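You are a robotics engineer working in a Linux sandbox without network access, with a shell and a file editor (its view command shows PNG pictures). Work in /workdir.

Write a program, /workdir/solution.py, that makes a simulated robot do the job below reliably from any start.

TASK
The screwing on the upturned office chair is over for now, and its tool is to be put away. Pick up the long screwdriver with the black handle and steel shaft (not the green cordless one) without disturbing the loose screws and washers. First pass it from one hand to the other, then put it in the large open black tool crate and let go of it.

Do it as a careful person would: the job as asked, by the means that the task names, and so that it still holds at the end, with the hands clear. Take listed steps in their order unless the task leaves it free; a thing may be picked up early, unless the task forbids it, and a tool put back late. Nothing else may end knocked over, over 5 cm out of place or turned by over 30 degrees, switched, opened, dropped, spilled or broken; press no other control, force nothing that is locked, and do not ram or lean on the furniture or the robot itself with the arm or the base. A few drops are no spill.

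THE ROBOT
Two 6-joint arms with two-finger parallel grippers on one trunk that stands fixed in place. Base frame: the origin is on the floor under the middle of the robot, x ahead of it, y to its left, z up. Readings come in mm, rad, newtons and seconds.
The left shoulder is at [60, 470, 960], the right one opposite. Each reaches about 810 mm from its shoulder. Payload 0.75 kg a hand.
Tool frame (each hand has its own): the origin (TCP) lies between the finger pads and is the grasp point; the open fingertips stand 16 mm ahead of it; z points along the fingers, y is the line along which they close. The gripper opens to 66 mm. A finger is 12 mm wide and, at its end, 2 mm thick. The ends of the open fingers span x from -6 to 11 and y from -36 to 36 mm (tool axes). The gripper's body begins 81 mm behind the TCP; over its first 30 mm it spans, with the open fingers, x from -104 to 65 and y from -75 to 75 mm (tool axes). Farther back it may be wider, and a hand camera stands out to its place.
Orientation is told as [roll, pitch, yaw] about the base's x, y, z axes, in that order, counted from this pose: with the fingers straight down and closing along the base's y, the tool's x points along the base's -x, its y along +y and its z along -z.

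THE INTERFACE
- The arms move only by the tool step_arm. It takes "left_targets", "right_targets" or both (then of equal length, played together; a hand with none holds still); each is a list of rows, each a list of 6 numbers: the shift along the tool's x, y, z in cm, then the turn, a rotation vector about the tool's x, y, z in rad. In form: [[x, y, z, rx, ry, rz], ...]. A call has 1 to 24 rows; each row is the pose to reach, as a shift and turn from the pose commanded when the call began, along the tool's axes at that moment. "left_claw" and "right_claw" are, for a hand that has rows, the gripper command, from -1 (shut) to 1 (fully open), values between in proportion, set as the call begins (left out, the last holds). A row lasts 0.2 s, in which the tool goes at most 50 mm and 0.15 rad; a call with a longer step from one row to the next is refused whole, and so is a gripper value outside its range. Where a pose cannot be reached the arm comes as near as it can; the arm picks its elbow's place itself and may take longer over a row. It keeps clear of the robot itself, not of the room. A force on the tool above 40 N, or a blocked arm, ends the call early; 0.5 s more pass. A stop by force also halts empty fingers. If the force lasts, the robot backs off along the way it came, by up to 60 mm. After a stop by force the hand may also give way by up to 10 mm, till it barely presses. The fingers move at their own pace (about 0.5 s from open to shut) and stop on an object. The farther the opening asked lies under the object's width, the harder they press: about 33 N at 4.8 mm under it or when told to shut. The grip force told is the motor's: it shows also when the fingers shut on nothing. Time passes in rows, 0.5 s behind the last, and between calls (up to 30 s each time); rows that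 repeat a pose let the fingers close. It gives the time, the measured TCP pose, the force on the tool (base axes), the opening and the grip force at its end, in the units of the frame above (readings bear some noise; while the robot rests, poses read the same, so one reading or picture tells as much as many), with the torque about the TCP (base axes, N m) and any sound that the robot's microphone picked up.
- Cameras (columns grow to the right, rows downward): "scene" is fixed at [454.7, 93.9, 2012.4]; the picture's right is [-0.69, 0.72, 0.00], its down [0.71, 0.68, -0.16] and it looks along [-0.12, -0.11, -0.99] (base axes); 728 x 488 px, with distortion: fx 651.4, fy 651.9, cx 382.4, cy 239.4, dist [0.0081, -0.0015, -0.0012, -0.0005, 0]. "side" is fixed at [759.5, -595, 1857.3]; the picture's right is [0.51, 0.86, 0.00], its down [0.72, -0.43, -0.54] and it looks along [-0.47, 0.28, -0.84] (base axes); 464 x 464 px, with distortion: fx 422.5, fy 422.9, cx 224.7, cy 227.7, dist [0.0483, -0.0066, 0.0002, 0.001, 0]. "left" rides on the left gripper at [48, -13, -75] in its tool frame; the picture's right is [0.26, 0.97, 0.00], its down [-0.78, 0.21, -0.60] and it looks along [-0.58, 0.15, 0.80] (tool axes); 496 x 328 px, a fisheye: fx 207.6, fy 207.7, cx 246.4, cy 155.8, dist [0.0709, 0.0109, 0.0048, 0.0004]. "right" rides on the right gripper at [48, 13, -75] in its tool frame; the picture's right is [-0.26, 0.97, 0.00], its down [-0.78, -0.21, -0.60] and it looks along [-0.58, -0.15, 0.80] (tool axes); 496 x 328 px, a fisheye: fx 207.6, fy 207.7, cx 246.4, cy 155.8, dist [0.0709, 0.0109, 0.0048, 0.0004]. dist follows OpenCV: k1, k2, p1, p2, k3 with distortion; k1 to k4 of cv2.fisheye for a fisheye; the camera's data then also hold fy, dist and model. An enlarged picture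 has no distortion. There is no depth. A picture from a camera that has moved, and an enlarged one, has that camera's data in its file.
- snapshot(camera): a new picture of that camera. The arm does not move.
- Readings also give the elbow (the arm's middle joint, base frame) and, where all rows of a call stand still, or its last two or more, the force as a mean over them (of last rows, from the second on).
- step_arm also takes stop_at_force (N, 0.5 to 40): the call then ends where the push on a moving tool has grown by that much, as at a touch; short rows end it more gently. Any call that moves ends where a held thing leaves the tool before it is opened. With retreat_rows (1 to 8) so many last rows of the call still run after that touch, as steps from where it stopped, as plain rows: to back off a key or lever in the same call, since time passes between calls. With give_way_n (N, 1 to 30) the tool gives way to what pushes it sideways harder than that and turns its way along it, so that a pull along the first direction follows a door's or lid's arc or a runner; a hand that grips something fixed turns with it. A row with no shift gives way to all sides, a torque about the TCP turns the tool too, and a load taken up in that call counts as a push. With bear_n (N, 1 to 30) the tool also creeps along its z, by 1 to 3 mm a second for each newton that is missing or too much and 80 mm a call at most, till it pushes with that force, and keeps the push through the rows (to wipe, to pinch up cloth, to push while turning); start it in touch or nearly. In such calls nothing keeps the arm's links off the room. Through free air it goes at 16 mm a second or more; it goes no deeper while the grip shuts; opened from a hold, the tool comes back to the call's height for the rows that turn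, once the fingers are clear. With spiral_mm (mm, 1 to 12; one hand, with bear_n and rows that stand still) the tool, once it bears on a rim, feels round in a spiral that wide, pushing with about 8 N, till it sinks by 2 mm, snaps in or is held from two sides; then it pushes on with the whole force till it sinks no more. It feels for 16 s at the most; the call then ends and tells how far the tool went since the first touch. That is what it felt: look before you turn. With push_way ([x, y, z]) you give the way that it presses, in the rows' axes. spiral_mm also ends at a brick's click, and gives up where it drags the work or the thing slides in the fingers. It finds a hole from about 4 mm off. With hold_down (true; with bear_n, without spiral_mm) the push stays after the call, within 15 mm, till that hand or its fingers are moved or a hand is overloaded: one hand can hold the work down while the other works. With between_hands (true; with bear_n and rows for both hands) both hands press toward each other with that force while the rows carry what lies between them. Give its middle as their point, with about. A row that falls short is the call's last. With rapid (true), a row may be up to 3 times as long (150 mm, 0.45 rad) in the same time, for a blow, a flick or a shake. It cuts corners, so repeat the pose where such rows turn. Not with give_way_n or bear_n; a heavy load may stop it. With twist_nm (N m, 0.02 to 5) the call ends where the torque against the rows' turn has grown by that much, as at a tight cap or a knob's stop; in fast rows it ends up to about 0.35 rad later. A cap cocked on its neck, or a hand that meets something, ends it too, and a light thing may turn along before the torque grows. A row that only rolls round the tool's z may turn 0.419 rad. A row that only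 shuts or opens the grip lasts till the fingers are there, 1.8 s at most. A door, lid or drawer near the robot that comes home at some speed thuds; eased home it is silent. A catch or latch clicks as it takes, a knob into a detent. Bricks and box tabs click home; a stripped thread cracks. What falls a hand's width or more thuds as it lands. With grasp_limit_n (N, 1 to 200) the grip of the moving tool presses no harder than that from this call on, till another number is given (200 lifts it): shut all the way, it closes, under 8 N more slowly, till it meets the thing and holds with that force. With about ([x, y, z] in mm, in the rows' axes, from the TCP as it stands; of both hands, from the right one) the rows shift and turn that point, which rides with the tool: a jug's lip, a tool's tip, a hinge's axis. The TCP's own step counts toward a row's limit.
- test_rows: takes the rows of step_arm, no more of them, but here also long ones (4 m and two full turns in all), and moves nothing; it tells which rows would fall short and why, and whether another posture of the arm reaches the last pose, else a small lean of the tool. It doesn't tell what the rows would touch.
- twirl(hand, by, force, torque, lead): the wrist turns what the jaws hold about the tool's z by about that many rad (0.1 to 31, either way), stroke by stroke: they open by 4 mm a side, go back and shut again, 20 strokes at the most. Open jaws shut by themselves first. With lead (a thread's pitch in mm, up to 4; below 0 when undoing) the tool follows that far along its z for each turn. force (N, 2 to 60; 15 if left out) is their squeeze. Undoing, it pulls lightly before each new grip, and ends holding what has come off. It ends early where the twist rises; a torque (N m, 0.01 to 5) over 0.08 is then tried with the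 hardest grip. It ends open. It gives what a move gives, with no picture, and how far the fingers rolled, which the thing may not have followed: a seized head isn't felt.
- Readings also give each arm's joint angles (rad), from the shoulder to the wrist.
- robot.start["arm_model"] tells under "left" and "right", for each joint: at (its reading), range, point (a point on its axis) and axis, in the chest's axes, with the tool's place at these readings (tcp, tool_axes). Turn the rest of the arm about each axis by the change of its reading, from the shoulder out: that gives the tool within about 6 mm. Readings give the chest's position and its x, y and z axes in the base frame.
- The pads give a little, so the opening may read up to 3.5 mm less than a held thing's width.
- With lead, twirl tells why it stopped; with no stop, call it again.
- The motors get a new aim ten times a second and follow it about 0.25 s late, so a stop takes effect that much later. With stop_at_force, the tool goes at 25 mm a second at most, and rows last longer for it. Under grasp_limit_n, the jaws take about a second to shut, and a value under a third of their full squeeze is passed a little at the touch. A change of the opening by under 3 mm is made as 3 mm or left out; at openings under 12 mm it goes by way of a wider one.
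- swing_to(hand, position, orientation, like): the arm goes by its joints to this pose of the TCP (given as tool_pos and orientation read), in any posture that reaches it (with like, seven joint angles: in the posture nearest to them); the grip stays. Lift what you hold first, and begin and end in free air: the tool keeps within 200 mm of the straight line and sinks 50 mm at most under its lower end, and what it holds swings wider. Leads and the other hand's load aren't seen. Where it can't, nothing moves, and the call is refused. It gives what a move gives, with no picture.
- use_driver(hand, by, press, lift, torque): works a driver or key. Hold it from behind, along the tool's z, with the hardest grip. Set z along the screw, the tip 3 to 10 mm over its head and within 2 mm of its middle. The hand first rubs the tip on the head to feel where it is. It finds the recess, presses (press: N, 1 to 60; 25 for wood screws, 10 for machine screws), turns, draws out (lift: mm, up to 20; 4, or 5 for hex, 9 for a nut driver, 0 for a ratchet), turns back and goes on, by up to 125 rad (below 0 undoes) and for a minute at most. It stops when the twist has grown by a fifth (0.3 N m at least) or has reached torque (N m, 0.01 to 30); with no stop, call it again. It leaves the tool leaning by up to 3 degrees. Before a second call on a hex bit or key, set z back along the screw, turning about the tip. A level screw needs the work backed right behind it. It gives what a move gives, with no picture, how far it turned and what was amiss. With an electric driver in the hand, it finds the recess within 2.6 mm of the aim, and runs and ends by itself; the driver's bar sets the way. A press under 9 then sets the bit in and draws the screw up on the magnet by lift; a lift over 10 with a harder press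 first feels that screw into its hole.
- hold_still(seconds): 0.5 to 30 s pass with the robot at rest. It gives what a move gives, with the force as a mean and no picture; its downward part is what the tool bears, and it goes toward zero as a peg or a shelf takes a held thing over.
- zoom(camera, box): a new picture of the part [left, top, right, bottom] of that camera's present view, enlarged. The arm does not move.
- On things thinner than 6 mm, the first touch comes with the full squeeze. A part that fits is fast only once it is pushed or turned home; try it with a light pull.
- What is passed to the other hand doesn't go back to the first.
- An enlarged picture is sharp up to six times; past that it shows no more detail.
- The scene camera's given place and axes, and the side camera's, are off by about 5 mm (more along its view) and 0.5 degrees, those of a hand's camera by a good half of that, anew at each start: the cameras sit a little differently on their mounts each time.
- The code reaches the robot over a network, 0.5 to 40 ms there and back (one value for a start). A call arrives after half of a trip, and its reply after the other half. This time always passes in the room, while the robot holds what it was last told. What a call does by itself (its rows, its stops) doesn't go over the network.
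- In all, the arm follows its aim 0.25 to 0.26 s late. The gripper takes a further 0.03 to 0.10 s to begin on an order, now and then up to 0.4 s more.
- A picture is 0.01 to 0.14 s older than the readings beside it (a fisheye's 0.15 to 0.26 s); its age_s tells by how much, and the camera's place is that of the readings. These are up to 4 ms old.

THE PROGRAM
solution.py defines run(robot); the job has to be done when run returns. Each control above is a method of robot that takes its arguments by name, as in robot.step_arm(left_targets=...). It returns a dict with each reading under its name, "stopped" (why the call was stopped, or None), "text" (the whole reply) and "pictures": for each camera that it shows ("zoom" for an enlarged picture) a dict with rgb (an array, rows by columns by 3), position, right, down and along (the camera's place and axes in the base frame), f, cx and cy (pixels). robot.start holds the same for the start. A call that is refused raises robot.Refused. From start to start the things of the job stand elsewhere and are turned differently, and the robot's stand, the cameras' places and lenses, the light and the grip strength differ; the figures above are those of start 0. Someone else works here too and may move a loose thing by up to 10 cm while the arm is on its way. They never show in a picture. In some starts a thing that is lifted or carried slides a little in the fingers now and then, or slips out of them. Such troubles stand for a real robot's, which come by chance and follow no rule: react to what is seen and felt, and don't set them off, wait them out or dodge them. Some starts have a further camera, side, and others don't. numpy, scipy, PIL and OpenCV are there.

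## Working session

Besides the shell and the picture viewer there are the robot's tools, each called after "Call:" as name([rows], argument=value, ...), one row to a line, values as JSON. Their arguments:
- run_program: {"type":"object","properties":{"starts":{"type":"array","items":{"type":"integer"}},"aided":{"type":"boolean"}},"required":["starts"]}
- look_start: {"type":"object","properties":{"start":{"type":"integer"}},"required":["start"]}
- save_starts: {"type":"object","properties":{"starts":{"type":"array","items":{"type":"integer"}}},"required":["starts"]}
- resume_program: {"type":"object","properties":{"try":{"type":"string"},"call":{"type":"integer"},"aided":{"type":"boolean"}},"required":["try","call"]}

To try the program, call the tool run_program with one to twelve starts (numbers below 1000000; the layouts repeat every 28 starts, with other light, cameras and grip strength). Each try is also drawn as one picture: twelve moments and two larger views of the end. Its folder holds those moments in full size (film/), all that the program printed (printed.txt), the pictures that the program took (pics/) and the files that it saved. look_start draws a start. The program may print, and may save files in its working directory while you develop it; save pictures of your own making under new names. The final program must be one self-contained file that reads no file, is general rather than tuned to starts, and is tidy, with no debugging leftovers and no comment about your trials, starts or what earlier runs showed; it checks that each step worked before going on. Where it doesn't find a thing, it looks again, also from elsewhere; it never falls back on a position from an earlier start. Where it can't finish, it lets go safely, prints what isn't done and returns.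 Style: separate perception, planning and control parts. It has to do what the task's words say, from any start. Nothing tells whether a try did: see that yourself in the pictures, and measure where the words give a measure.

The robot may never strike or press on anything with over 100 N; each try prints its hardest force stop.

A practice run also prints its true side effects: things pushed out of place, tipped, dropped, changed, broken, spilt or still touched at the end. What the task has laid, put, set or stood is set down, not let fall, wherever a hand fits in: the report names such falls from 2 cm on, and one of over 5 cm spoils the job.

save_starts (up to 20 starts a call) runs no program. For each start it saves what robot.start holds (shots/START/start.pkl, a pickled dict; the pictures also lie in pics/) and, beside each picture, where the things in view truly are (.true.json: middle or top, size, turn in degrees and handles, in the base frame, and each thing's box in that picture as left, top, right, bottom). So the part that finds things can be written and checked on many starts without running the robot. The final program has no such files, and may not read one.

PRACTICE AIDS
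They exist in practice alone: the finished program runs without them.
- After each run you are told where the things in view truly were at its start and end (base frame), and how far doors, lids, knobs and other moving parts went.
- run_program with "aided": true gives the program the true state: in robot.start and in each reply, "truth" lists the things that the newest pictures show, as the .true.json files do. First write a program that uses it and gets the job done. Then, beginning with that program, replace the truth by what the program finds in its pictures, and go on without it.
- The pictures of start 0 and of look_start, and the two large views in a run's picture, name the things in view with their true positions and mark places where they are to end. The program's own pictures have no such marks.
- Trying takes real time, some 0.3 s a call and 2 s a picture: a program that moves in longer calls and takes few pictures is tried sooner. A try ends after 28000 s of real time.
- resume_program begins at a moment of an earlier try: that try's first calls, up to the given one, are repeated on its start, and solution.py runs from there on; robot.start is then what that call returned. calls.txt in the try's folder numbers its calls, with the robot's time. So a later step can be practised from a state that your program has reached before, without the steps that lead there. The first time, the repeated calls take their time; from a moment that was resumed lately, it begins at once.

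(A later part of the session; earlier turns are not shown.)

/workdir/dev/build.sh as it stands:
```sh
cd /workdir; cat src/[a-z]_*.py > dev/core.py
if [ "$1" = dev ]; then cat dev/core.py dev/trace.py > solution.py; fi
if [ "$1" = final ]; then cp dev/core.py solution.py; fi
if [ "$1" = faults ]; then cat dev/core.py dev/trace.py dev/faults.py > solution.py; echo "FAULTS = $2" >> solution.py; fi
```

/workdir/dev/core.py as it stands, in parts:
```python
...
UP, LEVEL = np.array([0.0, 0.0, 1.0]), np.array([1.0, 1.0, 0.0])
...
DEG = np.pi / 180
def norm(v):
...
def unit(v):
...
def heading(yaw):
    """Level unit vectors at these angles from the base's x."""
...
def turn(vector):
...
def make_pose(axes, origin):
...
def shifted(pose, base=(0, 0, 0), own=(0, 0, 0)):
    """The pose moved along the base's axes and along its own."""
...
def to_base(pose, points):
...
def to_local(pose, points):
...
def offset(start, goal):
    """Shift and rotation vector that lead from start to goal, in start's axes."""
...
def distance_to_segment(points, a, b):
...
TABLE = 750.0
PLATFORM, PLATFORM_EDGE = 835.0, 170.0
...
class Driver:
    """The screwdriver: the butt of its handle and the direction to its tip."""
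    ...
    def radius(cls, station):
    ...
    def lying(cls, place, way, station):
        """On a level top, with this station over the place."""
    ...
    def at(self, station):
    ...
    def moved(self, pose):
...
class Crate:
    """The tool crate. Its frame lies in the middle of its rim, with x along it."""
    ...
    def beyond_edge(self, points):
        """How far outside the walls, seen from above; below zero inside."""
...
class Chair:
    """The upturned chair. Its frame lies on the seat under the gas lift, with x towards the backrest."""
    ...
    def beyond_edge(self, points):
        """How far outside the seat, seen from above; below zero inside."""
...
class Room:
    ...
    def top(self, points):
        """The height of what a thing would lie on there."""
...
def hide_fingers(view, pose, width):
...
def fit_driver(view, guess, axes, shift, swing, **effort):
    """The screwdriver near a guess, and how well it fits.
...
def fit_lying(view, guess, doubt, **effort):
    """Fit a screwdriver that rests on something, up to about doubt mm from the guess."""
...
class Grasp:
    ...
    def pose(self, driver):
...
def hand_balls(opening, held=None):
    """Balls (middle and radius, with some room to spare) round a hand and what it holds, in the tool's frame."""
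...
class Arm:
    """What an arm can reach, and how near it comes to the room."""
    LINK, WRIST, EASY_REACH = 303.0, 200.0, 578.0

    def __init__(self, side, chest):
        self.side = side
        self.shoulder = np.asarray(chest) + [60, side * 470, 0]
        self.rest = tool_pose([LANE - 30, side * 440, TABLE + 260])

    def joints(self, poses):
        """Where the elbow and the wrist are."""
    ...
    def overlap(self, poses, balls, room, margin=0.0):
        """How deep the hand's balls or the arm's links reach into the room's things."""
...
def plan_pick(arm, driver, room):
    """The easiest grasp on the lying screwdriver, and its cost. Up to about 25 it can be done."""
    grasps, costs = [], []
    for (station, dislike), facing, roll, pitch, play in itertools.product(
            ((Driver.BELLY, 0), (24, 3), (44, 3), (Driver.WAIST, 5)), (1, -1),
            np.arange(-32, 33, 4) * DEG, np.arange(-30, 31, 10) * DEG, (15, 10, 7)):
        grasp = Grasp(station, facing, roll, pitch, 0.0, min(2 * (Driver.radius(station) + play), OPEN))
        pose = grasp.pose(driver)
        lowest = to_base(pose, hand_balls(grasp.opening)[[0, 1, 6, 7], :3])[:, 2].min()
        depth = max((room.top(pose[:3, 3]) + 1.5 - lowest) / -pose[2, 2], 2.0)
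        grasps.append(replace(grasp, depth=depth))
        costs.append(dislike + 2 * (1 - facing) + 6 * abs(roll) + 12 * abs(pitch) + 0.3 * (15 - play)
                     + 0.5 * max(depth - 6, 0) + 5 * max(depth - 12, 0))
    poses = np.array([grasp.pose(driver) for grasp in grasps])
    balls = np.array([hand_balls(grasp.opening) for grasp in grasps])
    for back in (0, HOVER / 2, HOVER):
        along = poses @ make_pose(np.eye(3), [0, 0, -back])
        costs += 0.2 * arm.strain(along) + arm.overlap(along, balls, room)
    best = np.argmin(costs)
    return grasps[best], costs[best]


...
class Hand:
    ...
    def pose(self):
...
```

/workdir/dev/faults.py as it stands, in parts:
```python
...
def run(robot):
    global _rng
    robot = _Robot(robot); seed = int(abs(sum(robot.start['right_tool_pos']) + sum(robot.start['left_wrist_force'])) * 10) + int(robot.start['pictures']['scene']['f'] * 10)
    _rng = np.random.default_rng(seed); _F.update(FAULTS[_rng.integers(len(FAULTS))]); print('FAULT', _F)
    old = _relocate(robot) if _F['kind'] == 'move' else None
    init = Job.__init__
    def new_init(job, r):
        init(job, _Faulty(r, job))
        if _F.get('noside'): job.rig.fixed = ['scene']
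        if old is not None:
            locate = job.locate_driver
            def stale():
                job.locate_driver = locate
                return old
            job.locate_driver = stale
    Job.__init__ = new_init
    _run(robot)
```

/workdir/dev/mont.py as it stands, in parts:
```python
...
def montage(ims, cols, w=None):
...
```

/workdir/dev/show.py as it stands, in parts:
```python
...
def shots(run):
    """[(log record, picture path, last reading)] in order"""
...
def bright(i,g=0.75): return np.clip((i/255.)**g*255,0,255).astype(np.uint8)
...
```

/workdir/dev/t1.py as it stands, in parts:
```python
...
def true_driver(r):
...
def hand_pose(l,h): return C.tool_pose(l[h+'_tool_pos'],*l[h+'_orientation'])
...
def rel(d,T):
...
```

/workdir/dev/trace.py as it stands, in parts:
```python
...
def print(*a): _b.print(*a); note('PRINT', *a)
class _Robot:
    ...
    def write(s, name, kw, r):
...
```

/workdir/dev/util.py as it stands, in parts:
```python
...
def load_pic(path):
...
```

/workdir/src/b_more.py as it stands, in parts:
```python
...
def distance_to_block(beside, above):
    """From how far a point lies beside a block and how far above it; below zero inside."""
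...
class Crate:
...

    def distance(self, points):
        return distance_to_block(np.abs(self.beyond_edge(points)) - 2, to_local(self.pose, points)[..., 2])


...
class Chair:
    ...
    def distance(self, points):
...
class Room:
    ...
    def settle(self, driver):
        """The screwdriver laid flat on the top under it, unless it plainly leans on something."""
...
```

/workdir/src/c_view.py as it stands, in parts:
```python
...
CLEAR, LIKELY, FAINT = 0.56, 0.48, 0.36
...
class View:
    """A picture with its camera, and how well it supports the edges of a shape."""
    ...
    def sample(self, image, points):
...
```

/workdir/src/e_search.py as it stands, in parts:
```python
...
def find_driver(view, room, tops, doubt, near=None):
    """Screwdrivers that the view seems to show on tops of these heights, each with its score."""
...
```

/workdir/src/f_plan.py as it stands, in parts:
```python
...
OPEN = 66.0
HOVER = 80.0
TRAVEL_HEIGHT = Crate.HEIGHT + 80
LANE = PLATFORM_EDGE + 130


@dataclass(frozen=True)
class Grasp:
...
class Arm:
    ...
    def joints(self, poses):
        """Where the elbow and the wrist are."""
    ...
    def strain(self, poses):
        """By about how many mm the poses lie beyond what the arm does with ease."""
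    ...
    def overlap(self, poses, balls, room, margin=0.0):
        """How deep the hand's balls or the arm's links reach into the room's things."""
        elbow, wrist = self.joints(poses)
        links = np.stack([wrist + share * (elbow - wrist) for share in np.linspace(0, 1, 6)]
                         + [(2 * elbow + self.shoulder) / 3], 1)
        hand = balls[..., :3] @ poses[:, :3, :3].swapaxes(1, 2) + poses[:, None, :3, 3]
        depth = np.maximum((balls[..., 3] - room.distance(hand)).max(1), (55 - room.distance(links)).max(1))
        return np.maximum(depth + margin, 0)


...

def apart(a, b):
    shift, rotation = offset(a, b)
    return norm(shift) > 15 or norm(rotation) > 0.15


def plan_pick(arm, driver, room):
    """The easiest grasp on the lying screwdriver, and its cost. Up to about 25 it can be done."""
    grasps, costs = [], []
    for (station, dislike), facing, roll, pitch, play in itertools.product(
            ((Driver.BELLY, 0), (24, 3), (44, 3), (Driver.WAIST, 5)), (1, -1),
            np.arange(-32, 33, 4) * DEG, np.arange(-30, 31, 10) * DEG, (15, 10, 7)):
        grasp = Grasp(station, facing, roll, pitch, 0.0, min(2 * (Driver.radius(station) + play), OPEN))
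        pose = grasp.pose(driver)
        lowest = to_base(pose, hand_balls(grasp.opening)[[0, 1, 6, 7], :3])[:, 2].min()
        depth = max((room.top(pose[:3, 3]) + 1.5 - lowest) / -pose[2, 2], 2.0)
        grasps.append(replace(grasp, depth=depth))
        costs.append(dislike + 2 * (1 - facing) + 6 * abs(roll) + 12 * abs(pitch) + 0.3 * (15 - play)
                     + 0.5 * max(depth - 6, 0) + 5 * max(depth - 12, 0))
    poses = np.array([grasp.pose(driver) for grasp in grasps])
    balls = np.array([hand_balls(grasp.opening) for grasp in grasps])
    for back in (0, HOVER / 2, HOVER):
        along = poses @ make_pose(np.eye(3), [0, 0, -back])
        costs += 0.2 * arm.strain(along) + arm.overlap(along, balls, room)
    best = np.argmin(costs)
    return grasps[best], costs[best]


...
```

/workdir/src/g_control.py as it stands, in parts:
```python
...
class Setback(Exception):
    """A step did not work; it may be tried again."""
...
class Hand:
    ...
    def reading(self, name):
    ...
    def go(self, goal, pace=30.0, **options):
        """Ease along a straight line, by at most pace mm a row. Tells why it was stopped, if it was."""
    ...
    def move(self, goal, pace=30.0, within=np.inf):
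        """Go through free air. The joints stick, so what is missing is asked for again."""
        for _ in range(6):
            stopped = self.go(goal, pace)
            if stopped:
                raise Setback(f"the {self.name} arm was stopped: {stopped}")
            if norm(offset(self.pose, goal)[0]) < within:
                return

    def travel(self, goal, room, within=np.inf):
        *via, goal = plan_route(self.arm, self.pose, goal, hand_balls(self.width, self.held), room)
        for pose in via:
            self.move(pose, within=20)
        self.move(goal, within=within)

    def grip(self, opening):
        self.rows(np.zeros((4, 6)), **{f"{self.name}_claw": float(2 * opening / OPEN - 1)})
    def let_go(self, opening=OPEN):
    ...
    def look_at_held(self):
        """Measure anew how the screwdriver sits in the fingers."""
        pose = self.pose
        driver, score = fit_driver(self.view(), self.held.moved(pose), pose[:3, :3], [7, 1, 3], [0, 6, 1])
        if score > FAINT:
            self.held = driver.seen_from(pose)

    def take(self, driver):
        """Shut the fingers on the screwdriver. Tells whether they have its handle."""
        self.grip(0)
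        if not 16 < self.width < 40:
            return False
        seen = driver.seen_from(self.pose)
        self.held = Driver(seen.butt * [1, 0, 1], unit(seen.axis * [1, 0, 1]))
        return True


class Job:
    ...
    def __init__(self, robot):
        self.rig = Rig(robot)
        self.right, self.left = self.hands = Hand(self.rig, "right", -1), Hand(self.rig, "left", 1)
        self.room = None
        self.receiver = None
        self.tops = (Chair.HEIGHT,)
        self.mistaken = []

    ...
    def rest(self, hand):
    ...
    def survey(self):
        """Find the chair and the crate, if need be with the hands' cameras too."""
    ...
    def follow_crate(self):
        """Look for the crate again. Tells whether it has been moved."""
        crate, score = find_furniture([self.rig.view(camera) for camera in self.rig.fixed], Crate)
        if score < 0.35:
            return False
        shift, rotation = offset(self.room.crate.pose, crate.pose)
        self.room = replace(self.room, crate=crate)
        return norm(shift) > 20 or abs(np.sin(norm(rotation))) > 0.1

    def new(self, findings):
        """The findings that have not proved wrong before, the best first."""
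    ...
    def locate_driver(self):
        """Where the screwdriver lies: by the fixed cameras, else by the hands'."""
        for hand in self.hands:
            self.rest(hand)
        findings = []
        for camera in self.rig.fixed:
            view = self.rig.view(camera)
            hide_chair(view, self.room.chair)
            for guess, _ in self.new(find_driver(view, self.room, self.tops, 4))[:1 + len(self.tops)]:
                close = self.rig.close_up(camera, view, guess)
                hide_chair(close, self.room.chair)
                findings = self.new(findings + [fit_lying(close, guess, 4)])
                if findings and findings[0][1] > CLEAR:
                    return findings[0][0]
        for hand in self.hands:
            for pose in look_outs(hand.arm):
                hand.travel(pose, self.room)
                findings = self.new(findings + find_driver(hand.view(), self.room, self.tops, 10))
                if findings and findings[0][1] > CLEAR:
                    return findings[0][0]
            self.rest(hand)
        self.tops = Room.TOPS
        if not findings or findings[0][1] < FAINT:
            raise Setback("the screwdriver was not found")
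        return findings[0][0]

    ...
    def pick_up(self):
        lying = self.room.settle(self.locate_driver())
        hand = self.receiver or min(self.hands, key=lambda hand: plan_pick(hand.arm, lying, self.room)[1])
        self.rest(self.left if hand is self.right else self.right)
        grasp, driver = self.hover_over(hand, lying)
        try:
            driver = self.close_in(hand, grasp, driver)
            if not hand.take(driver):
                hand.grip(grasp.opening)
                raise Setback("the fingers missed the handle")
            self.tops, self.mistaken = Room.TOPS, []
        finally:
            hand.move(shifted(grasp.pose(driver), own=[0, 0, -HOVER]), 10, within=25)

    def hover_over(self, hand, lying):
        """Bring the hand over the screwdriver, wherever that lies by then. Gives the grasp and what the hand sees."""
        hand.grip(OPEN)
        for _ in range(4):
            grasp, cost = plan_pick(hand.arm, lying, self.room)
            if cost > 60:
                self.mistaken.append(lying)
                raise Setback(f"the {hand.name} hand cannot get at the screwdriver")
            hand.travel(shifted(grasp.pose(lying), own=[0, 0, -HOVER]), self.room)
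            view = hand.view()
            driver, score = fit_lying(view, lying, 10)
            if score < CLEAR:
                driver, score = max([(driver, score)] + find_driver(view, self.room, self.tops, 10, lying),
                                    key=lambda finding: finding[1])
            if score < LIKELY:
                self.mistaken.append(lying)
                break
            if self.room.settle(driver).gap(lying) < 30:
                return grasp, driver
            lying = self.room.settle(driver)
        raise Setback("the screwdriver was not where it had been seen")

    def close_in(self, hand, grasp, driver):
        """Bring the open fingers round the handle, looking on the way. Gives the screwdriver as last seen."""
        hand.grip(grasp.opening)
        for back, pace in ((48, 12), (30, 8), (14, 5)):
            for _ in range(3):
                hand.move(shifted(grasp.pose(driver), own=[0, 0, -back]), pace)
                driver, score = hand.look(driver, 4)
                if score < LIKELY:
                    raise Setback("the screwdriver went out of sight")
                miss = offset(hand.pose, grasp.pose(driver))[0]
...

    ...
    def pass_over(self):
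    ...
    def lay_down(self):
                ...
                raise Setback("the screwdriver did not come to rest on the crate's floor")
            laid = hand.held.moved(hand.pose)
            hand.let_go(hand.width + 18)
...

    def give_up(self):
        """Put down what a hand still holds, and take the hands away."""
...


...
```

```bash
cd /workdir && python - <<'EOF'
def sub(path, old, new):
    s=open(path).read(); assert s.count(old)==1,(path,old,s.count(old)); open(path,'w').write(s.replace(old,new))
sub('src/f_plan.py','''        lowest = to_base(pose, hand_balls(grasp.opening)[[0, 1, 6, 7], :3])[:, 2].min()
        depth = max((room.top(pose[:3, 3]) + 1.5 - lowest) / -pose[2, 2], 2.0)
        grasps.append(replace(grasp, depth=depth))
        costs.append(dislike + 2 * (1 - facing) + 6 * abs(roll) + 12 * abs(pitch) + 0.3 * (15 - play)
                     + 0.5 * max(depth - 6, 0) + 5 * max(depth - 12, 0))
''','''        tips = to_base(pose, [[x, side * grasp.opening / 2, 16] for x in (-6, 11) for side in (-1, 1)])
        depth = max((room.top(pose[:3, 3]) + 1.5 - tips[:, 2].min()) / -pose[2, 2], 2.0)
        astride_wall = tips[:, 2].min() < Crate.HEIGHT and len(set(room.crate.beyond_edge(tips) < 0)) > 1
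        grasps.append(replace(grasp, depth=depth))
        costs.append(dislike + 2 * (1 - facing) + 6 * abs(roll) + 12 * abs(pitch) + 0.3 * (15 - play)
                     + 0.5 * max(depth - 6, 0) + 5 * max(depth - 12, 0) + 100 * astride_wall)
''')
sub('src/f_plan.py','303.0, 200.0, 578.0','303.0, 200.0, 575.0')
EOF
sh dev/build.sh; cat > dev/t16.py <<'EOF'
import sys,time; sys.path.insert(0,'/workdir/dev')
from core import *
np.set_printoptions(suppress=True,precision=0,linewidth=200)
g=lambda g:'s%.0f f%d r%.0f p%.0f d%.1f o%.0f'%(g.station,g.facing,g.roll/DEG,g.pitch/DEG,g.depth,g.opening)
room=Room(Chair(make_pose(np.eye(3),[820,-203,825])),Crate(make_pose(turn(np.pi/2*UP),[350,100,850])))
arms=[Arm(s,[0,0,960]) for s in(-1,1)]
def show(tag,d):
    t=time.time(); R=[plan_pick(a,d,room) for a in arms]; k=int(R[1][1]<R[0][1]); G,c=R[k]
    ov=[arms[k].overlap((G.pose(d)@make_pose(np.eye(3),[0,0,-b]))[None],hand_balls(G.opening),room)[0] for b in(0,40,80)]
    print(tag,'RL'[k],g(G),'cost %.0f'%c,'other %.0f'%R[1-k][1],'overlap',np.array(ov))
for side in(1,-1):
  for gap in(17,25,35,50):
    show('side %d gap %d'%(side,gap),Driver.lying(np.array([350+side*(106-gap),100,753]),heading(-np.pi/2),59))
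for gap in(17,40,70):
    show('end gap %d'%gap,Driver.lying(np.array([300,100+206-gap,753]),heading(-.45),59))
show('butt at end',Driver.lying(np.array([350,304,753]),heading(-np.pi/2),0))
show('butt at side',Driver.lying(np.array([246,100,753]),heading(-.5),0))
show('butt at far side',Driver.lying(np.array([454,100,753]),heading(np.pi-.5),0))
for gap in (17,30,50): show('outside %d'%gap,Driver.lying(np.array([460+gap,150,750]),heading(-np.pi/2),59))
for gap in (17,30,50): show('outside end %d'%gap,Driver.lying(np.array([320,-110-gap,750]),heading(0.),59))
for dx in(-100,-50,0,50,100):
  for dy in(-100,0,100):
    if np.hypot(dx,dy)<=112: show('seat %d %d'%(dx,dy),Driver.lying(np.array([643+dx,-320+dy,825]),heading(-1.),111))
EOF
python dev/t16.py
```

```text
side 1 gap 17 L s33 f1 r16 p0 d8.5 o49 cost 21 other 58 overlap [14.  0.  0.]
side 1 gap 25 L s33 f1 r8 p0 d5.8 o55 cost 15 other 29 overlap [11.  1.  0.]
side 1 gap 35 L s86 f1 r-24 p0 d11.1 o37 cost 12 other 20 overlap [0. 0. 0.]
side 1 gap 50 L s33 f1 r-16 p0 d8.5 o49 cost 5 other 13 overlap [0. 0. 0.]
side -1 gap 17 L s33 f1 r-16 p0 d8.5 o49 cost 19 other 29 overlap [14.  0.  0.]
side -1 gap 25 L s33 f1 r-8 p0 d5.8 o55 cost 15 other 26 overlap [11.  1.  0.]
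side -1 gap 35 L s86 f1 r24 p0 d11.1 o37 cost 12 other 21 overlap [0. 0. 0.]
side -1 gap 50 L s33 f1 r16 p0 d8.5 o49 cost 5 other 12 overlap [0. 0. 0.]
end gap 17 L s86 f1 r-24 p10 d12.0 o37 cost 16 other 78 overlap [1. 0. 0.]
end gap 40 L s86 f1 r-8 p0 d6.8 o43 cost 8 other 65 overlap [1. 0. 0.]
end gap 70 L s33 f1 r-4 p20 d5.6 o65 cost 5 other 49 overlap [0. 0. 0.]
butt at end L s33 f1 r0 p20 d3.2 o65 cost 4 other 35 overlap [0. 0. 0.]
butt at side L s86 f1 r0 p0 d3.9 o53 cost 5 other 6 overlap [0. 0. 0.]
butt at far side L s33 f1 r4 p20 d5.6 o65 cost 6 other 22 overlap [1. 0. 0.]
outside 17 L s33 f1 r-24 p0 d11.5 o49 cost 15 other 74 overlap [8. 0. 0.]
outside 30 L s33 f1 r-8 p0 d6.5 o65 cost 13 other 78 overlap [11.  1.  0.]
outside 50 L s33 f1 r12 p-10 d8.1 o49 cost 11 other 87 overlap [4. 0. 0.]
outside end 17 R s33 f-1 r-24 p0 d11.7 o49 cost 21 other 21 overlap [9. 0. 0.]
outside end 30 R s33 f1 r8 p0 d6.5 o65 cost 13 other 25 overlap [11.  1.  0.]
outside end 50 R s33 f1 r-16 p0 d8.5 o49 cost 6 other 41 overlap [0. 0. 0.]
seat -100 0 R s33 f1 r0 p0 d2.0 o65 cost 0 other 104 overlap [0. 0. 0.]
seat -50 -100 R s33 f1 r0 p0 d2.1 o65 cost 0 other 169 overlap [0. 0. 0.]
seat -50 0 R s33 f1 r0 p0 d2.1 o65 cost 0 other 119 overlap [0. 0. 0.]
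seat -50 100 R s33 f1 r-8 p0 d6.5 o65 cost 1 other 71 overlap [0. 0. 0.]
seat 0 -100 R s33 f1 r-4 p0 d4.3 o65 cost 0 other 185 overlap [0. 0. 0.]
seat 0 0 R s33 f1 r-8 p0 d6.5 o65 cost 1 other 136 overlap [0. 0. 0.]
seat 0 100 R s33 f1 r-16 p0 d10.7 o65 cost 4 other 90 overlap [0. 0. 0.]
seat 50 -100 R s33 f1 r-12 p0 d8.6 o65 cost 3 other 202 overlap [0. 0. 0.]
seat 50 0 R s33 f1 r-16 p0 d10.7 o65 cost 6 other 155 overlap [0. 0. 0.]
seat 50 100 R s33 f1 r-24 p0 d11.5 o49 cost 12 other 110 overlap [1. 0. 0.]
seat 100 0 R s33 f1 r-28 p0 d13.1 o49 cost 19 other 206 overlap [2. 0. 0.]
```

```bash
cd /workdir && python - <<'EOF'
def sub(path, old, new):
    s=open(path).read(); assert s.count(old)==1,(path,old,s.count(old)); open(path,'w').write(s.replace(old,new))
sub('src/b_more.py','''    def distance(self, points):
        return distance_to_block(np.abs(self.beyond_edge(points)) - 2, to_local(self.pose, points)[..., 2])
''','''    def distance(self, points, own_side):
        """All that lies under the rim, across a wall from the point own_side, counts as solid."""
        beside = self.beyond_edge(points) * np.sign(self.beyond_edge(own_side))
        return distance_to_block(beside - 2, to_local(self.pose, points)[..., 2])
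''')
sub('src/b_more.py','''    def distance(self, points):
        return np.min([self.chair.distance(points), self.crate.distance(points), points[..., 2] - TABLE,''','''    def distance(self, points, own_side):
        return np.min([self.chair.distance(points), self.crate.distance(points, own_side), points[..., 2] - TABLE,''')
sub('src/f_plan.py','''        hand = balls[..., :3] @ poses[:, :3, :3].swapaxes(1, 2) + poses[:, None, :3, 3]
        depth = np.maximum((balls[..., 3] - room.distance(hand)).max(1), (55 - room.distance(links)).max(1))
''','''        tcp = poses[:, None, :3, 3]
        hand = balls[..., :3] @ poses[:, :3, :3].swapaxes(1, 2) + tcp
        depth = np.maximum((balls[..., 3] - room.distance(hand, tcp)).max(1), (55 - room.distance(links, tcp)).max(1))
''')
sub('src/f_plan.py','''        astride_wall = tips[:, 2].min() < Crate.HEIGHT and len(set(room.crate.beyond_edge(tips) < 0)) > 1
''','')
sub('src/f_plan.py',' + 100 * astride_wall','')
sub('src/f_plan.py','0.2 * arm.strain(along) + arm.overlap(along, balls, room)','0.2 * arm.strain(along) + 2 * arm.overlap(along, balls, room)')
sub('src/f_plan.py','np.arange(-32, 33, 4) * DEG, np.arange(-30, 31, 10) * DEG, (15, 10, 7))','np.arange(-32, 33, 4) * DEG, np.arange(-30, 31, 10) * DEG, (15, 10, 7, 5))')
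EOF
sh dev/build.sh; time python dev/t16.py
```

```text
side 1 gap 17 L s86 f1 r-32 p0 d12.1 o33 cost 29 other 43 overlap [7. 0. 0.]
side 1 gap 25 L s86 f1 r-32 p0 d12.1 o33 cost 15 other 27 overlap [0. 0. 0.]
side 1 gap 35 L s33 f1 r-28 p0 d12.1 o45 cost 9 other 20 overlap [0. 0. 0.]
side 1 gap 50 L s33 f1 r-16 p0 d8.5 o49 cost 5 other 13 overlap [0. 0. 0.]
side -1 gap 17 L s86 f1 r32 p0 d12.1 o33 cost 29 other 45 overlap [7. 0. 0.]
side -1 gap 25 L s86 f1 r32 p0 d12.1 o33 cost 15 other 31 overlap [0. 0. 0.]
side -1 gap 35 L s33 f1 r28 p0 d12.1 o45 cost 9 other 18 overlap [0. 0. 0.]
side -1 gap 50 L s33 f1 r16 p0 d8.5 o49 cost 5 other 12 overlap [0. 0. 0.]
end gap 17 L s86 f1 r-24 p10 d11.1 o33 cost 15 other 72 overlap [0. 0. 0.]
end gap 40 L s86 f1 r-8 p0 d6.4 o37 cost 8 other 59 overlap [0. 0. 0.]
end gap 70 L s33 f1 r-4 p20 d5.6 o65 cost 5 other 43 overlap [0. 0. 0.]
butt at end L s33 f1 r0 p20 d3.2 o65 cost 4 other 35 overlap [0. 0. 0.]
butt at side L s86 f1 r0 p0 d3.9 o53 cost 5 other 6 overlap [0. 0. 0.]
butt at far side L s33 f1 r8 p20 d7.9 o65 cost 6 other 20 overlap [0. 0. 0.]
outside 17 L s86 f-1 r-24 p20 d11.6 o33 cost 59 other 138 overlap [17.  0.  0.]
outside 30 L s86 f-1 r-24 p30 d12.3 o33 cost 36 other 121 overlap [5. 0. 0.]
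outside 50 L s33 f1 r16 p-20 d11.4 o49 cost 12 other 97 overlap [0. 0. 0.]
outside end 17 R s86 f1 r-32 p0 d12.1 o33 cost 29 other 145 overlap [7. 0. 0.]
outside end 30 R s86 f1 r-28 p0 d11.1 o33 cost 15 other 122 overlap [1. 0. 0.]
outside end 50 R s33 f1 r-16 p0 d8.5 o49 cost 6 other 86 overlap [0. 0. 0.]
seat -100 0 R s33 f1 r0 p0 d2.0 o65 cost 0 other 104 overlap [0. 0. 0.]
seat -50 -100 R s33 f1 r0 p0 d2.1 o65 cost 0 other 169 overlap [0. 0. 0.]
seat -50 0 R s33 f1 r0 p0 d2.1 o65 cost 0 other 119 overlap [0. 0. 0.]
seat -50 100 R s33 f1 r-8 p0 d6.5 o65 cost 1 other 71 overlap [0. 0. 0.]
seat 0 -100 R s33 f1 r-4 p0 d4.3 o65 cost 0 other 185 overlap [0. 0. 0.]
seat 0 0 R s33 f1 r-8 p0 d6.5 o65 cost 1 other 136 overlap [0. 0. 0.]
seat 0 100 R s33 f1 r-16 p0 d10.7 o65 cost 5 other 90 overlap [0. 0. 0.]
seat 50 -100 R s33 f1 r-12 p0 d8.6 o65 cost 3 other 202 overlap [0. 0. 0.]
seat 50 0 R s33 f1 r-16 p0 d10.7 o65 cost 6 other 155 overlap [0. 0. 0.]
seat 50 100 R s33 f1 r-28 p0 d12.1 o45 cost 11 other 110 overlap [1. 0. 0.]
seat 100 0 R s33 f1 r-28 p0 d12.1 o45 cost 13 other 211 overlap [1. 0. 0.]
real	0m49.120s
user	0m48.516s
sys	0m0.796s
```

```bash
cd /workdir && cat > dev/t17.py <<'EOF'
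from t1 import *
ims=[]
for run in sorted(glob.glob('runs/010_start*'))[:8]:
    for d,f,l in shots(run):
        if d['kw']['camera']!='right' or d['call']!='snapshot': continue
        g=true_driver(d['r']); T=hand_pose(l,'right')
        if g is None or rel(g,T)[2]>110: continue
        v=View(load_pic(f)); C.hide_fingers(v,T,l['right_width'])
        e,sc=C.fit_lying(v,g,10)
        a=np.arange(-130,130,1.); grid=e.at(59)*C.LEVEL+(e.at(59)[2]-12)*C.UP+np.stack(np.meshgrid(a,a,[0]),-1)[:,:,0]
        im=v.sample(v.rgb,grid)[:,:,::-1].copy(); u=v.sample(v.usable,grid)
        grey=v.sample(v.log.mean(2),grid)
        top=grey-cv2.morphologyEx(grey,cv2.MORPH_OPEN,np.ones((25,25),np.uint8))
        dd=C.distance_to_segment(grid,e.at(0),e.at(222))
        m=(top>0.6)&(cv2.erode(u,np.ones((5,5),np.uint8))>0)&(dd>24)
        m=cv2.morphologyEx(m.astype(np.uint8),cv2.MORPH_OPEN,np.ones((3,3),np.uint8))>0
        im=bright(im); im2=im.copy(); im2[u==0]//=3; im2[m]=[0,0,255]
        ims+=[im,im2]; break
cv2.imwrite('dev/v.png',montage(ims,6,260))
EOF
export OMP_NUM_THREADS=1; python dev/t17.py
```

```text
(no output)
```

View /workdir/dev/v.png

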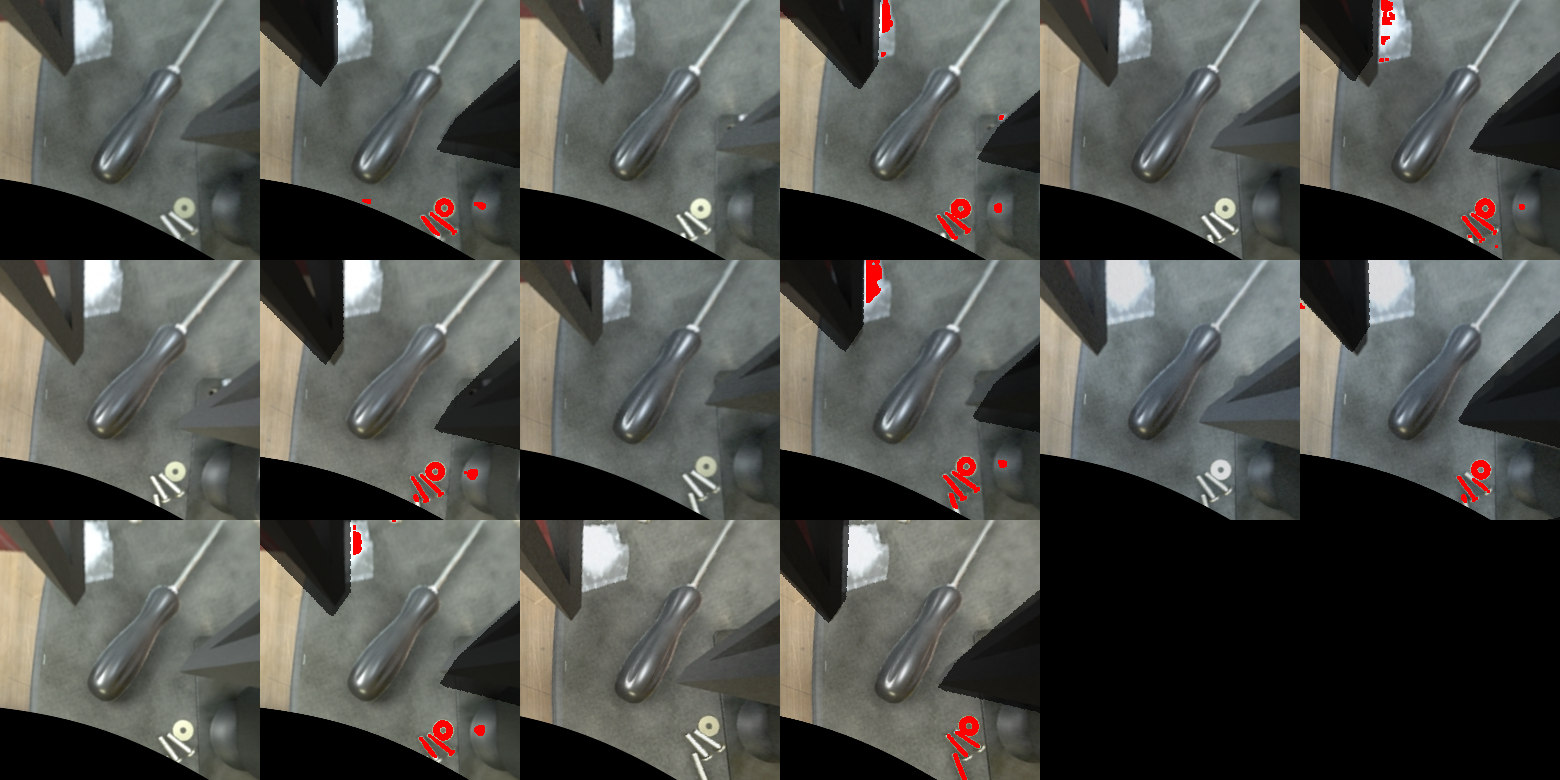

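```bash
cd /workdir && python - <<'EOF'
def sub(path, old, new):
    s=open(path).read(); assert s.count(old)==1,(path,old,s.count(old)); open(path,'w').write(s.replace(old,new))
s=open('src/e_search.py').read().rstrip('\n')+'''


def find_small_parts(view, driver):
    """Places of small bright things, such as screws and washers, that lie round the screwdriver's handle."""
    span = np.arange(-120.0, 120.0)
    grid = driver.at(Driver.HANDLE / 2) + np.stack(np.meshgrid(span, span, [-12]), -1)[:, :, 0]
    shine = cv2.morphologyEx(view.sample(view.log.mean(2), grid), cv2.MORPH_TOPHAT, np.ones((25, 25), np.uint8))
    shown = cv2.erode(view.sample(view.usable, grid), np.ones((5, 5), np.uint8)) > 0
    marks = (shine > 0.6) & shown & (distance_to_segment(grid, *driver.at([0, Driver.LENGTH])) > 24)
    marks = cv2.morphologyEx(marks.astype(np.uint8), cv2.MORPH_OPEN, np.ones((3, 3), np.uint8))
    return grid[::3, ::3][marks[::3, ::3] > 0]
'''
open('src/e_search.py','w').write(s)
sub('src/b_more.py','''    def distance(self, points, own_side):
        """All that''','''    def contains(self, driver):
        ends = driver.at([0, Driver.LENGTH])
        return self.beyond_edge(ends).max() < 10 and ends[:, 2].max() < self.HEIGHT - 20

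    def distance(self, points, own_side):
        """All that''')
sub('src/f_plan.py','''def apart(a, b):
    shift, rotation = offset(a, b)
    return norm(shift) > 15 or norm(rotation) > 0.15
''','''def apart(a, b, by=15.0):
    shift, rotation = offset(a, b)
    return max(norm(shift), 100 * norm(rotation)) > by
''')
sub('src/f_plan.py','''def plan_pick(arm, driver, room):
    """The easiest grasp on the lying screwdriver, and its cost. Up to about 25 it can be done."""''','''def plan_pick(arm, driver, room, parts=()):
    """The easiest grasp on the lying screwdriver that spares the small parts, and its cost."""''')
sub('src/f_plan.py','''        grasps.append(replace(grasp, depth=depth))
''','''        clearance = distance_to_segment(parts * LEVEL, *(tips[:2] + tips[2:]) / 2 * LEVEL).min() if len(parts) else OPEN
        grasps.append(replace(grasp, depth=depth))
''')
sub('src/f_plan.py','+ 5 * max(depth - 12, 0))','+ 5 * max(depth - 12, 0) + max(20 - clearance, 0))')
sub('src/f_plan.py','''LANE = PLATFORM_EDGE + 130
''','''LANE = PLATFORM_EDGE + 130
# Costs of a grasp.
EASY, DOABLE = 14.0, 45.0
''')

P='src/g_control.py'
sub(P,'''            stopped = self.go(goal, pace)
            if stopped:
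                raise Setback(f"the {self.name} arm was stopped: {stopped}")
            if norm(offset(self.pose, goal)[0]) < within:
                return
''','''            stopped = self.go(goal, pace)
            if stopped and not self.feels_only_friction():
                break
            if not stopped and norm(offset(self.pose, goal)[0]) < within:
                return
        if stopped:
            raise Setback(f"the {self.name} arm was stopped: {stopped}")

    def feels_only_friction(self):
        """A stretched arm reads the friction in its joints as a large force along its length."""
        reach, force = self.arm.joints(self.pose[None])[1][0] - self.arm.shoulder, np.array(self.reading("wrist_force"))
        return norm(reach) > 0.95 * Arm.EASY_REACH and norm(np.cross(unit(reach), force)) < 0.3 * norm(force)
''')
sub(P,'''        """Measure anew how the screwdriver sits in the fingers."""
        pose = self.pose
        driver, score = fit_driver(self.view(), self.held.moved(pose), pose[:3, :3], [7, 1, 3], [0, 6, 1])
        if score > FAINT:
''','''        """Measure anew how the screwdriver sits in the fingers; it may have slid."""
        view, pose = self.view(), self.pose
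        guess = self.held.moved(pose)
        driver, score = fit_driver(view, guess, pose[:3, :3], [7, 1, 3], [0, 6, 1])
        if score < CLEAR:
            slid, slid_score = fit_driver(view, guess, pose[:3, :3], [15, 1, 10], [0, 20, 1])
            if slid_score > score + 0.1:
                driver, score = slid, slid_score
        if score > FAINT:
''')
sub(P,'if not 16 < self.width < 40:','if not 16 < self.width < 2 * Driver.radius(Driver.BELLY) + 2:')
sub(P,'''        self.receiver = None
''','''        self.receiver = None
        self.laid = None
''')
sub(P,'''        if score < 0.35:
            return False
        shift, rotation = offset(self.room.crate.pose, crate.pose)
        self.room''','''        if score < 0.35:
            return False
        shift, rotation = offset(self.room.crate.pose, crate.pose)
        if norm(shift) > 130:
            return False
        self.room''')
sub(P,'if not findings or findings[0][1] < FAINT:','if not findings or findings[0][1] < LIKELY:')
sub(P,'''        hand = self.receiver or min(self.hands, key=lambda hand: plan_pick(hand.arm, lying, self.room)[1])
''','''        costs = {hand: plan_pick(hand.arm, lying, self.room)[1] for hand in self.hands}
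        hand = self.receiver or min(costs, key=costs.get)
        if self.receiver and self.room.crate.contains(lying) and costs[hand] > EASY:
            print("The screwdriver has fallen into the crate, too near a wall to be taken up and set down again.")
            self.laid = lying
            return
''')
s=open(P).read()
a=s.index('        hand.grip(OPEN)\n        for _ in range(4):\n            grasp, cost'); b=s.index('    def close_in')
s=s[:a]+'''        hand.grip(OPEN)
        driver, parts = None, ()
        for _ in range(5):
            grasp, cost = plan_pick(hand.arm, lying, self.room, parts)
            if cost > DOABLE:
                self.mistaken.append(lying)
                raise Setback(f"the {hand.name} hand cannot get at the screwdriver")
            above = shifted(grasp.pose(lying), own=[0, 0, -HOVER])
            if driver is not None and not apart(hand.pose, above, 35):
                return grasp, driver
            hand.travel(above, self.room)
            view = hand.view()
            driver, score = fit_lying(view, lying, 10)
            if score < CLEAR:
                driver, score = self.new([(driver, score)] + find_driver(view, self.room, self.tops, 10, lying))[0]
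            if score < LIKELY:
                self.mistaken.append(lying)
                break
            lying, parts = self.room.settle(driver), find_small_parts(view, driver)
        raise Setback("the screwdriver was not where it had been seen")

'''+s[b:]
s=s.replace('''self.new([(driver, score)] + find_driver(view, self.room, self.tops, 10, lying))[0]''','''max([(driver, score)] + find_driver(view, self.room, self.tops, 10, lying),
                                    key=lambda finding: finding[1])''')
a=s.index('            laid = hand.held.moved(hand.pose)'); b=s.index('    def give_up')
s=s[:a]+'''            self.laid = hand.held.moved(hand.pose)
            hand.let_go(hand.width + 18)
        finally:
            hand.move(shifted(pose, 130 * UP), 12, within=25)

    def confirm(self):
        """Take the hands away, and see that the screwdriver lies in the crate."""
        self.receiver.grip(OPEN)
        driver, score = fit_lying(self.receiver.view(), self.laid, 10)
        for hand in self.hands:
            self.rest(hand)
        if score < CLEAR or not self.room.crate.contains(driver):
            self.follow_crate()
            if not self.room.crate.contains(self.locate_driver()):
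                self.laid = None
                raise Setback("the screwdriver does not lie in the crate")

    # The whole

    def carry_on(self):
        if self.room is None:
            self.survey()
        if self.holder is None and self.laid is None:
            self.pick_up()
        if self.receiver is None:
            self.pass_over()
        if self.laid is None:
            self.lay_down()
        self.confirm()

'''+s[b:]
open(P,'w').write(s)
EOF
sh dev/build.sh; cat > dev/t18.py <<'EOF'
# in-hand fits from a wrong guess (a slide)
from t1 import *
rng=np.random.default_rng(0)
def look(v,T,guess):
    d,sc=C.fit_driver(v,guess,T[:3,:3],[7,1,3],[0,6,1]); sw=' '
    if sc<C.CLEAR:
        e,s2=C.fit_driver(v,guess,T[:3,:3],[15,1,10],[0,20,1])
        if s2>sc+.1: d,sc,sw=e,s2,'*'
    return (d if sc>C.FAINT else guess),sc,sw
R={}
for run in sorted(glob.glob('runs/010_start*')+glob.glob('runs/009_start1*')):
    out=run[-7:]; ref=None
    for d,f,l in shots(run):
        h=d['kw']['camera']
        if h not in('left','right') or not 15<l[h+'_width']<38: continue
        T=hand_pose(l,h); v=View(load_pic(f)); C.hide_fingers(v,T,l[h+'_width'])
        s0=33 if h=='right' else 86
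        g0=Driver(np.array([s0,0,5.]),np.array([-1.,0,0])).moved(T)
        ref,sc,sw=look(v,T,g0); x=rel(ref,T)
        a=rng.choice([-1,1])*rng.uniform(10,25)*DEG; M=T@C.make_pose(C.turn([0,a,0]),[rng.uniform(-12,12),0,rng.uniform(-4,4)])@np.linalg.inv(T)
        e,s2,sw2=look(v,T,ref.moved(M)); 
        out+=' | %s %.2f%s s%.0f z%.0f p%.0f -> %.2f%s gap %.0f'%(h[0],sc,sw,x[0],x[2],x[4],s2,sw2,e.gap(ref)); R.setdefault(h,[]).append(e.gap(ref))
    print(out,flush=True)
print({h:np.mean(np.array(r)<15) for h,r in R.items()})
EOF
export OMP_NUM_THREADS=1; python dev/t18.py
```

```text
start10 | r 0.76  s34 z12 p-1 -> 0.78  gap 1 | r 0.66  s34 z10 p-1 -> 0.68  gap 1 | l 0.45  s83 z6 p1 -> 0.45  gap 6 | l 0.52  s84 z6 p-1 -> 0.52  gap 4 | l 0.51  s84 z6 p0 -> 0.51  gap 2
start11 | r 0.73  s33 z7 p-0 -> 0.75  gap 0 | r 0.73  s33 z5 p0 -> 0.70  gap 0 | l 0.56  s86 z5 p-1 -> 0.52  gap 5 | l 0.40  s85 z12 p7 -> 0.43  gap 2 | l 0.40  s83 z14 p8 -> 0.42  gap 4
start13 | r 0.63  s34 z9 p-0 -> 0.68  gap 1 | r 0.62  s34 z10 p-1 -> 0.60  gap 0 | l 0.35  s86 z5 p-0 -> 0.36  gap 38 | l 0.44  s82 z6 p1 -> 0.49  gap 8 | l 0.44  s83 z5 p1 -> 0.39  gap 9
start15 | r 0.75  s34 z6 p0 -> 0.77  gap 1 | r 0.62  s33 z7 p0 -> 0.66  gap 1 | l 0.38  s88 z7 p-4 -> 0.43  gap 14 | l 0.65  s84 z6 p-2 -> 0.67  gap 12 | l 0.66  s84 z6 p-2 -> 0.67* gap 15
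start16 | r 0.71  s33 z5 p2 -> 0.63  gap 7 | r 0.63  s35 z1 p3 -> 0.68  gap 1 | l 0.42  s88 z2 p1 -> 0.41  gap 14 | l 0.41  s82 z11 p10 -> 0.50  gap 53 | l 0.41  s82 z11 p11 -> 0.52* gap 52
start17 | r 0.74  s36 z10 p-1 -> 0.73  gap 0 | r 0.64  s35 z9 p-0 -> 0.63  gap 2 | l 0.53  s80 z2 p-0 -> 0.54* gap 6 | l 0.73  s82 z2 p0 -> 0.73  gap 1 | l 0.74  s82 z2 p-0 -> 0.72* gap 1
start18 | r 0.76  s34 z8 p-0 -> 0.74  gap 0 | r 0.68  s34 z8 p-0 -> 0.73  gap 0 | l 0.63  s85 z6 p-2 -> 0.62  gap 2 | l 0.75  s89 z7 p-1 -> 0.71  gap 15 | l 0.75  s87 z7 p-2 -> 0.75  gap 8
start19 | r 0.72  s33 z7 p-1 -> 0.70  gap 1 | r 0.62  s34 z3 p1 -> 0.62  gap 0 | l 0.49  s85 z6 p-2 -> 0.50  gap 1 | l 0.63  s85 z5 p-1 -> 0.62  gap 4 | l 0.63  s84 z5 p-1 -> 0.63  gap 5
start20 | r 0.73  s31 z6 p-1 -> 0.71  gap 1 | r 0.62  s33 z3 p0 -> 0.66  gap 1 | l 0.52  s88 z5 p-0 -> 0.53  gap 8 | l 0.73  s88 z9 p1 -> 0.74  gap 4 | l 0.72  s88 z8 p2 -> 0.73* gap 8
start22 | r 0.73  s34 z10 p0 -> 0.72  gap 1 | r 0.61  s33 z9 p1 -> 0.60  gap 1 | l 0.57  s88 z6 p-2 -> 0.54  gap 4 | l 0.50  s88 z8 p1 -> 0.52  gap 3 | l 0.50  s90 z6 p1 -> 0.50  gap 3
start23 | r 0.70  s31 z7 p-1 -> 0.70  gap 0 | r 0.58  s31 z4 p1 -> 0.61  gap 1 | l 0.35  s86 z5 p0 -> 0.30  gap 46 | l 0.66  s87 z3 p2 -> 0.65  gap 1 | l 0.65  s87 z3 p2 -> 0.65  gap 5
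start24 | r 0.75  s34 z9 p0 -> 0.76  gap 3 | r 0.63  s33 z11 p-0 -> 0.61  gap 1 | l 0.58  s90 z4 p-1 -> 0.55  gap 7 | l 0.44  s90 z5 p0 -> 0.44  gap 5 | l 0.46  s90 z5 p-0 -> 0.44  gap 2
start25 | r 0.71  s34 z1 p2 -> 0.71  gap 2 | r 0.64  s33 z1 p2 -> 0.64  gap 0 | l 0.69  s84 z5 p2 -> 0.62  gap 11 | l 0.71  s84 z8 p0 -> 0.71  gap 4 | l 0.73  s86 z5 p1 -> 0.70  gap 7
start26 | r 0.70  s32 z3 p-1 -> 0.68  gap 6 | r 0.62  s34 z-1 p0 -> 0.59  gap 1 | l 0.58  s91 z6 p3 -> 0.50  gap 16 | l 0.66  s89 z8 p5 -> 0.65* gap 1 | l 0.66  s89 z8 p5 -> 0.64  gap 11
start27 | r 0.75  s35 z8 p-0 -> 0.73  gap 1 | r 0.61  s34 z6 p1 -> 0.65  gap 2 | l 0.46  s90 z5 p0 -> 0.48* gap 3 | l 0.72  s88 z8 p-0 -> 0.71  gap 7 | l 0.72  s88 z7 p-0 -> 0.70  gap 6
{'right': np.float64(1.0), 'left': np.float64(0.8888888888888888)}
```

```bash
cd /workdir && python - <<'EOF'
def sub(path, old, new):
    s=open(path).read(); assert s.count(old)==1,(path,old,s.count(old)); open(path,'w').write(s.replace(old,new))
sub('src/g_control.py','''        if score > FAINT:
            self.held = driver''','''        if score > LIKELY:
            self.held = driver''')
sub('dev/faults.py','''    robot = _Robot(robot); seed = int(abs(sum(robot.start['right_tool_pos']) + sum(robot.start['left_wrist_force'])) * 10) + int(robot.start['pictures']['scene']['f'] * 10)
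''','''    robot = _Robot(robot); seed = int(abs(sum(robot.start['right_tool_pos']) + sum(robot.start['left_wrist_force'])) * 10)
    if robot.start['time_s'] > 1: robot.start = dict(robot.start, pictures=dict(scene=0, side=0))
''')
sub('dev/faults.py','''        if _F.get('noside')''','''        if _F['kind'] == 'resume': job.tops = Room.TOPS
        if _F.get('noside')''')
EOF
sh dev/build.sh faults "[dict(kind='resume')]"; sed -n 52,60p runs/012_start31/calls.txt
```

```text
52 103.0 s step_arm
53 104.6 s step_arm
54 106.1 s step_arm
55 106.1 s snapshot
56 106.1 s snapshot
57 107.6 s step_arm
58 109.2 s step_arm
59 114.5 s step_arm
60 116.2 s step_arm
```

Call:
resume_program(try="012_start31", call=58, aided=true)

```text
start 31: the program ran to its end; ended at 951 s after 272 calls; force stops 0; side effects: screwdriver was dropped, not set down; black screwdriver was let fall 9 cm into its place; picture: runs/013_start31/film.png
truly, at the start (base frame, mm): black screwdriver middle [593.0, -320.0, 838.0], turned -147.0 degrees; open tool crate middle [303.0, 84.0, 800.0], turned 90.0 degrees; front right castor socket middle [496.0, -349.0, 1230.0], turned to 0.0 degrees (shut 0.0, open 360.0); castor middle [496.0, -365.0, 1269.0], turned -90.0 degrees; wheels of the front right castor middle [496.0, -367.0, 1282.0], turned to -0.0 degrees (shut 0.0, open 360.0); castor middle [547.0, -4.0, 1269.0], turned -90.0 degrees; wheels of the front left castor middle [547.0, -6.0, 1282.0], turned to -0.0 degrees (shut 0.0, open 360.0); cross-head screw middle [658.0, -10.0, 815.0], turned -90.0 degrees; scrap of clear wrapping film middle [516.0, -375.0, 830.0], its own corners [[496.0, -338.0, 825.0], [486.0, -407.0, 825.0], [535.0, -409.0, 825.0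], [544.0, -351.0, 825.0]], 87% lying open; long cross-head screw middle [606.0, -158.0, 829.0], turned -37.0 degrees; cross-head screw middle [604.0, -181.0, 829.0], turned -62.0 degrees; cross-head screw middle [615.0, -187.0, 829.0], turned -78.0 degrees; washer middle [619.0, -199.0, 826.0], turned -90.0 degrees
truly, at the end (base frame, mm): black screwdriver middle [376.0, 62.0, 769.0], turned -18.0 degrees; open tool crate middle [303.0, 84.0, 800.0], turned 90.0 degrees; scrap of clear wrapping film middle [516.0, -375.0, 830.0], its own corners [[496.0, -338.0, 825.0], [486.0, -407.0, 825.0], [535.0, -409.0, 825.0], [544.0, -351.0, 825.0]], 87% lying open; cross-head screw middle [463.0, 450.0, 758.0], turned -82.0 degrees; cross-head screw middle [463.0, 492.0, 758.0], turned -114.0 degrees; cross-head screw middle [468.0, 474.0, 758.0], turned -126.0 degrees; cross-head screw middle [474.0, 424.0, 758.0], turned 174.0 degrees; red screw tray middle [480.0, 460.0, 762.0], turned -90.0 degrees; cross-head screw middle [492.0, 468.0, 758.0], turned 140.0 degrees; cross-head screw middle [501.0, 427.0, 758.0], turned -54.0 degrees; washer middle [468.0, 579.0, 755.0], turned -90.0 degrees; cross-head screw middle [565.0, -415.0, 815.0], turned -90.0 degrees; castor middle [496.0, -365.0, 1268.0], turned -90.0 degrees; washer middle [463.0, 606.0, 755.0], turned -90.0 degrees; wheels of the front right castor middle [496.0, -367.0, 1282.0], turned to 0.0 degrees (shut 0.0, open 360.0); washer middle [492.0, 578.0, 755.0], turned -90.0 degrees
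truly, parts that move: front right castor socket turns from 0 (shut) to 360 (open) degrees: 0 at the start, 0 to 0 on the way, 0 at the end; wheels of the front right castor turns from 0 (shut) to 360 (open) degrees: -0 at the start, -0 to -0 on the way, 0 at the end; wheels of the front left castor turns from 0 (shut) to 360 (open) degrees: -0 at the start, -0 to -0 on the way, 0 at the end; tilt tension knob turns from 0 (shut) to 1080 (open) degrees: 360 at the start, 360 to 360 on the way, 360 at the end; tilt housing turns from 0 (shut) to 14 (open) degrees: -0 at the start, -0 to -0 on the way, -0 at the end; driver bit turns from 0 (shut) to 360 (open) degrees: 0 at the start, 0 to 0 on the way, 0 at the end; left front armrest thread slides from 0 (shut) to 0 (open) mm: -0 at the start, -0 to -0 on the way, -0 at the end; front left castor socket turns from 0 (shut) to 360 (open) degrees: 0 at the start, 0 to 0 on the way, 0 at the end
FAULT {'kind': 'resume', 'armed': False}
Setback: the left hand cannot get at the screwdriver.
Setback: the screwdriver was not where it had been seen.
Setback: the left hand cannot get at the screwdriver.
Setback: the right hand cannot get at the screwdriver.
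Setback: the screwdriver was not where it had been seen.
Setback: the right hand cannot get at the screwdriver.
Setback: the left hand cannot get at the screwdriver.
Setback: the screwdriver was not where it had been seen.
Setback: the screwdriver was not where it had been seen.
Setback: the right hand cannot get at the screwdriver.
Not done: the screwdriver was not passed to the other hand and seen to lie in the crate.
```

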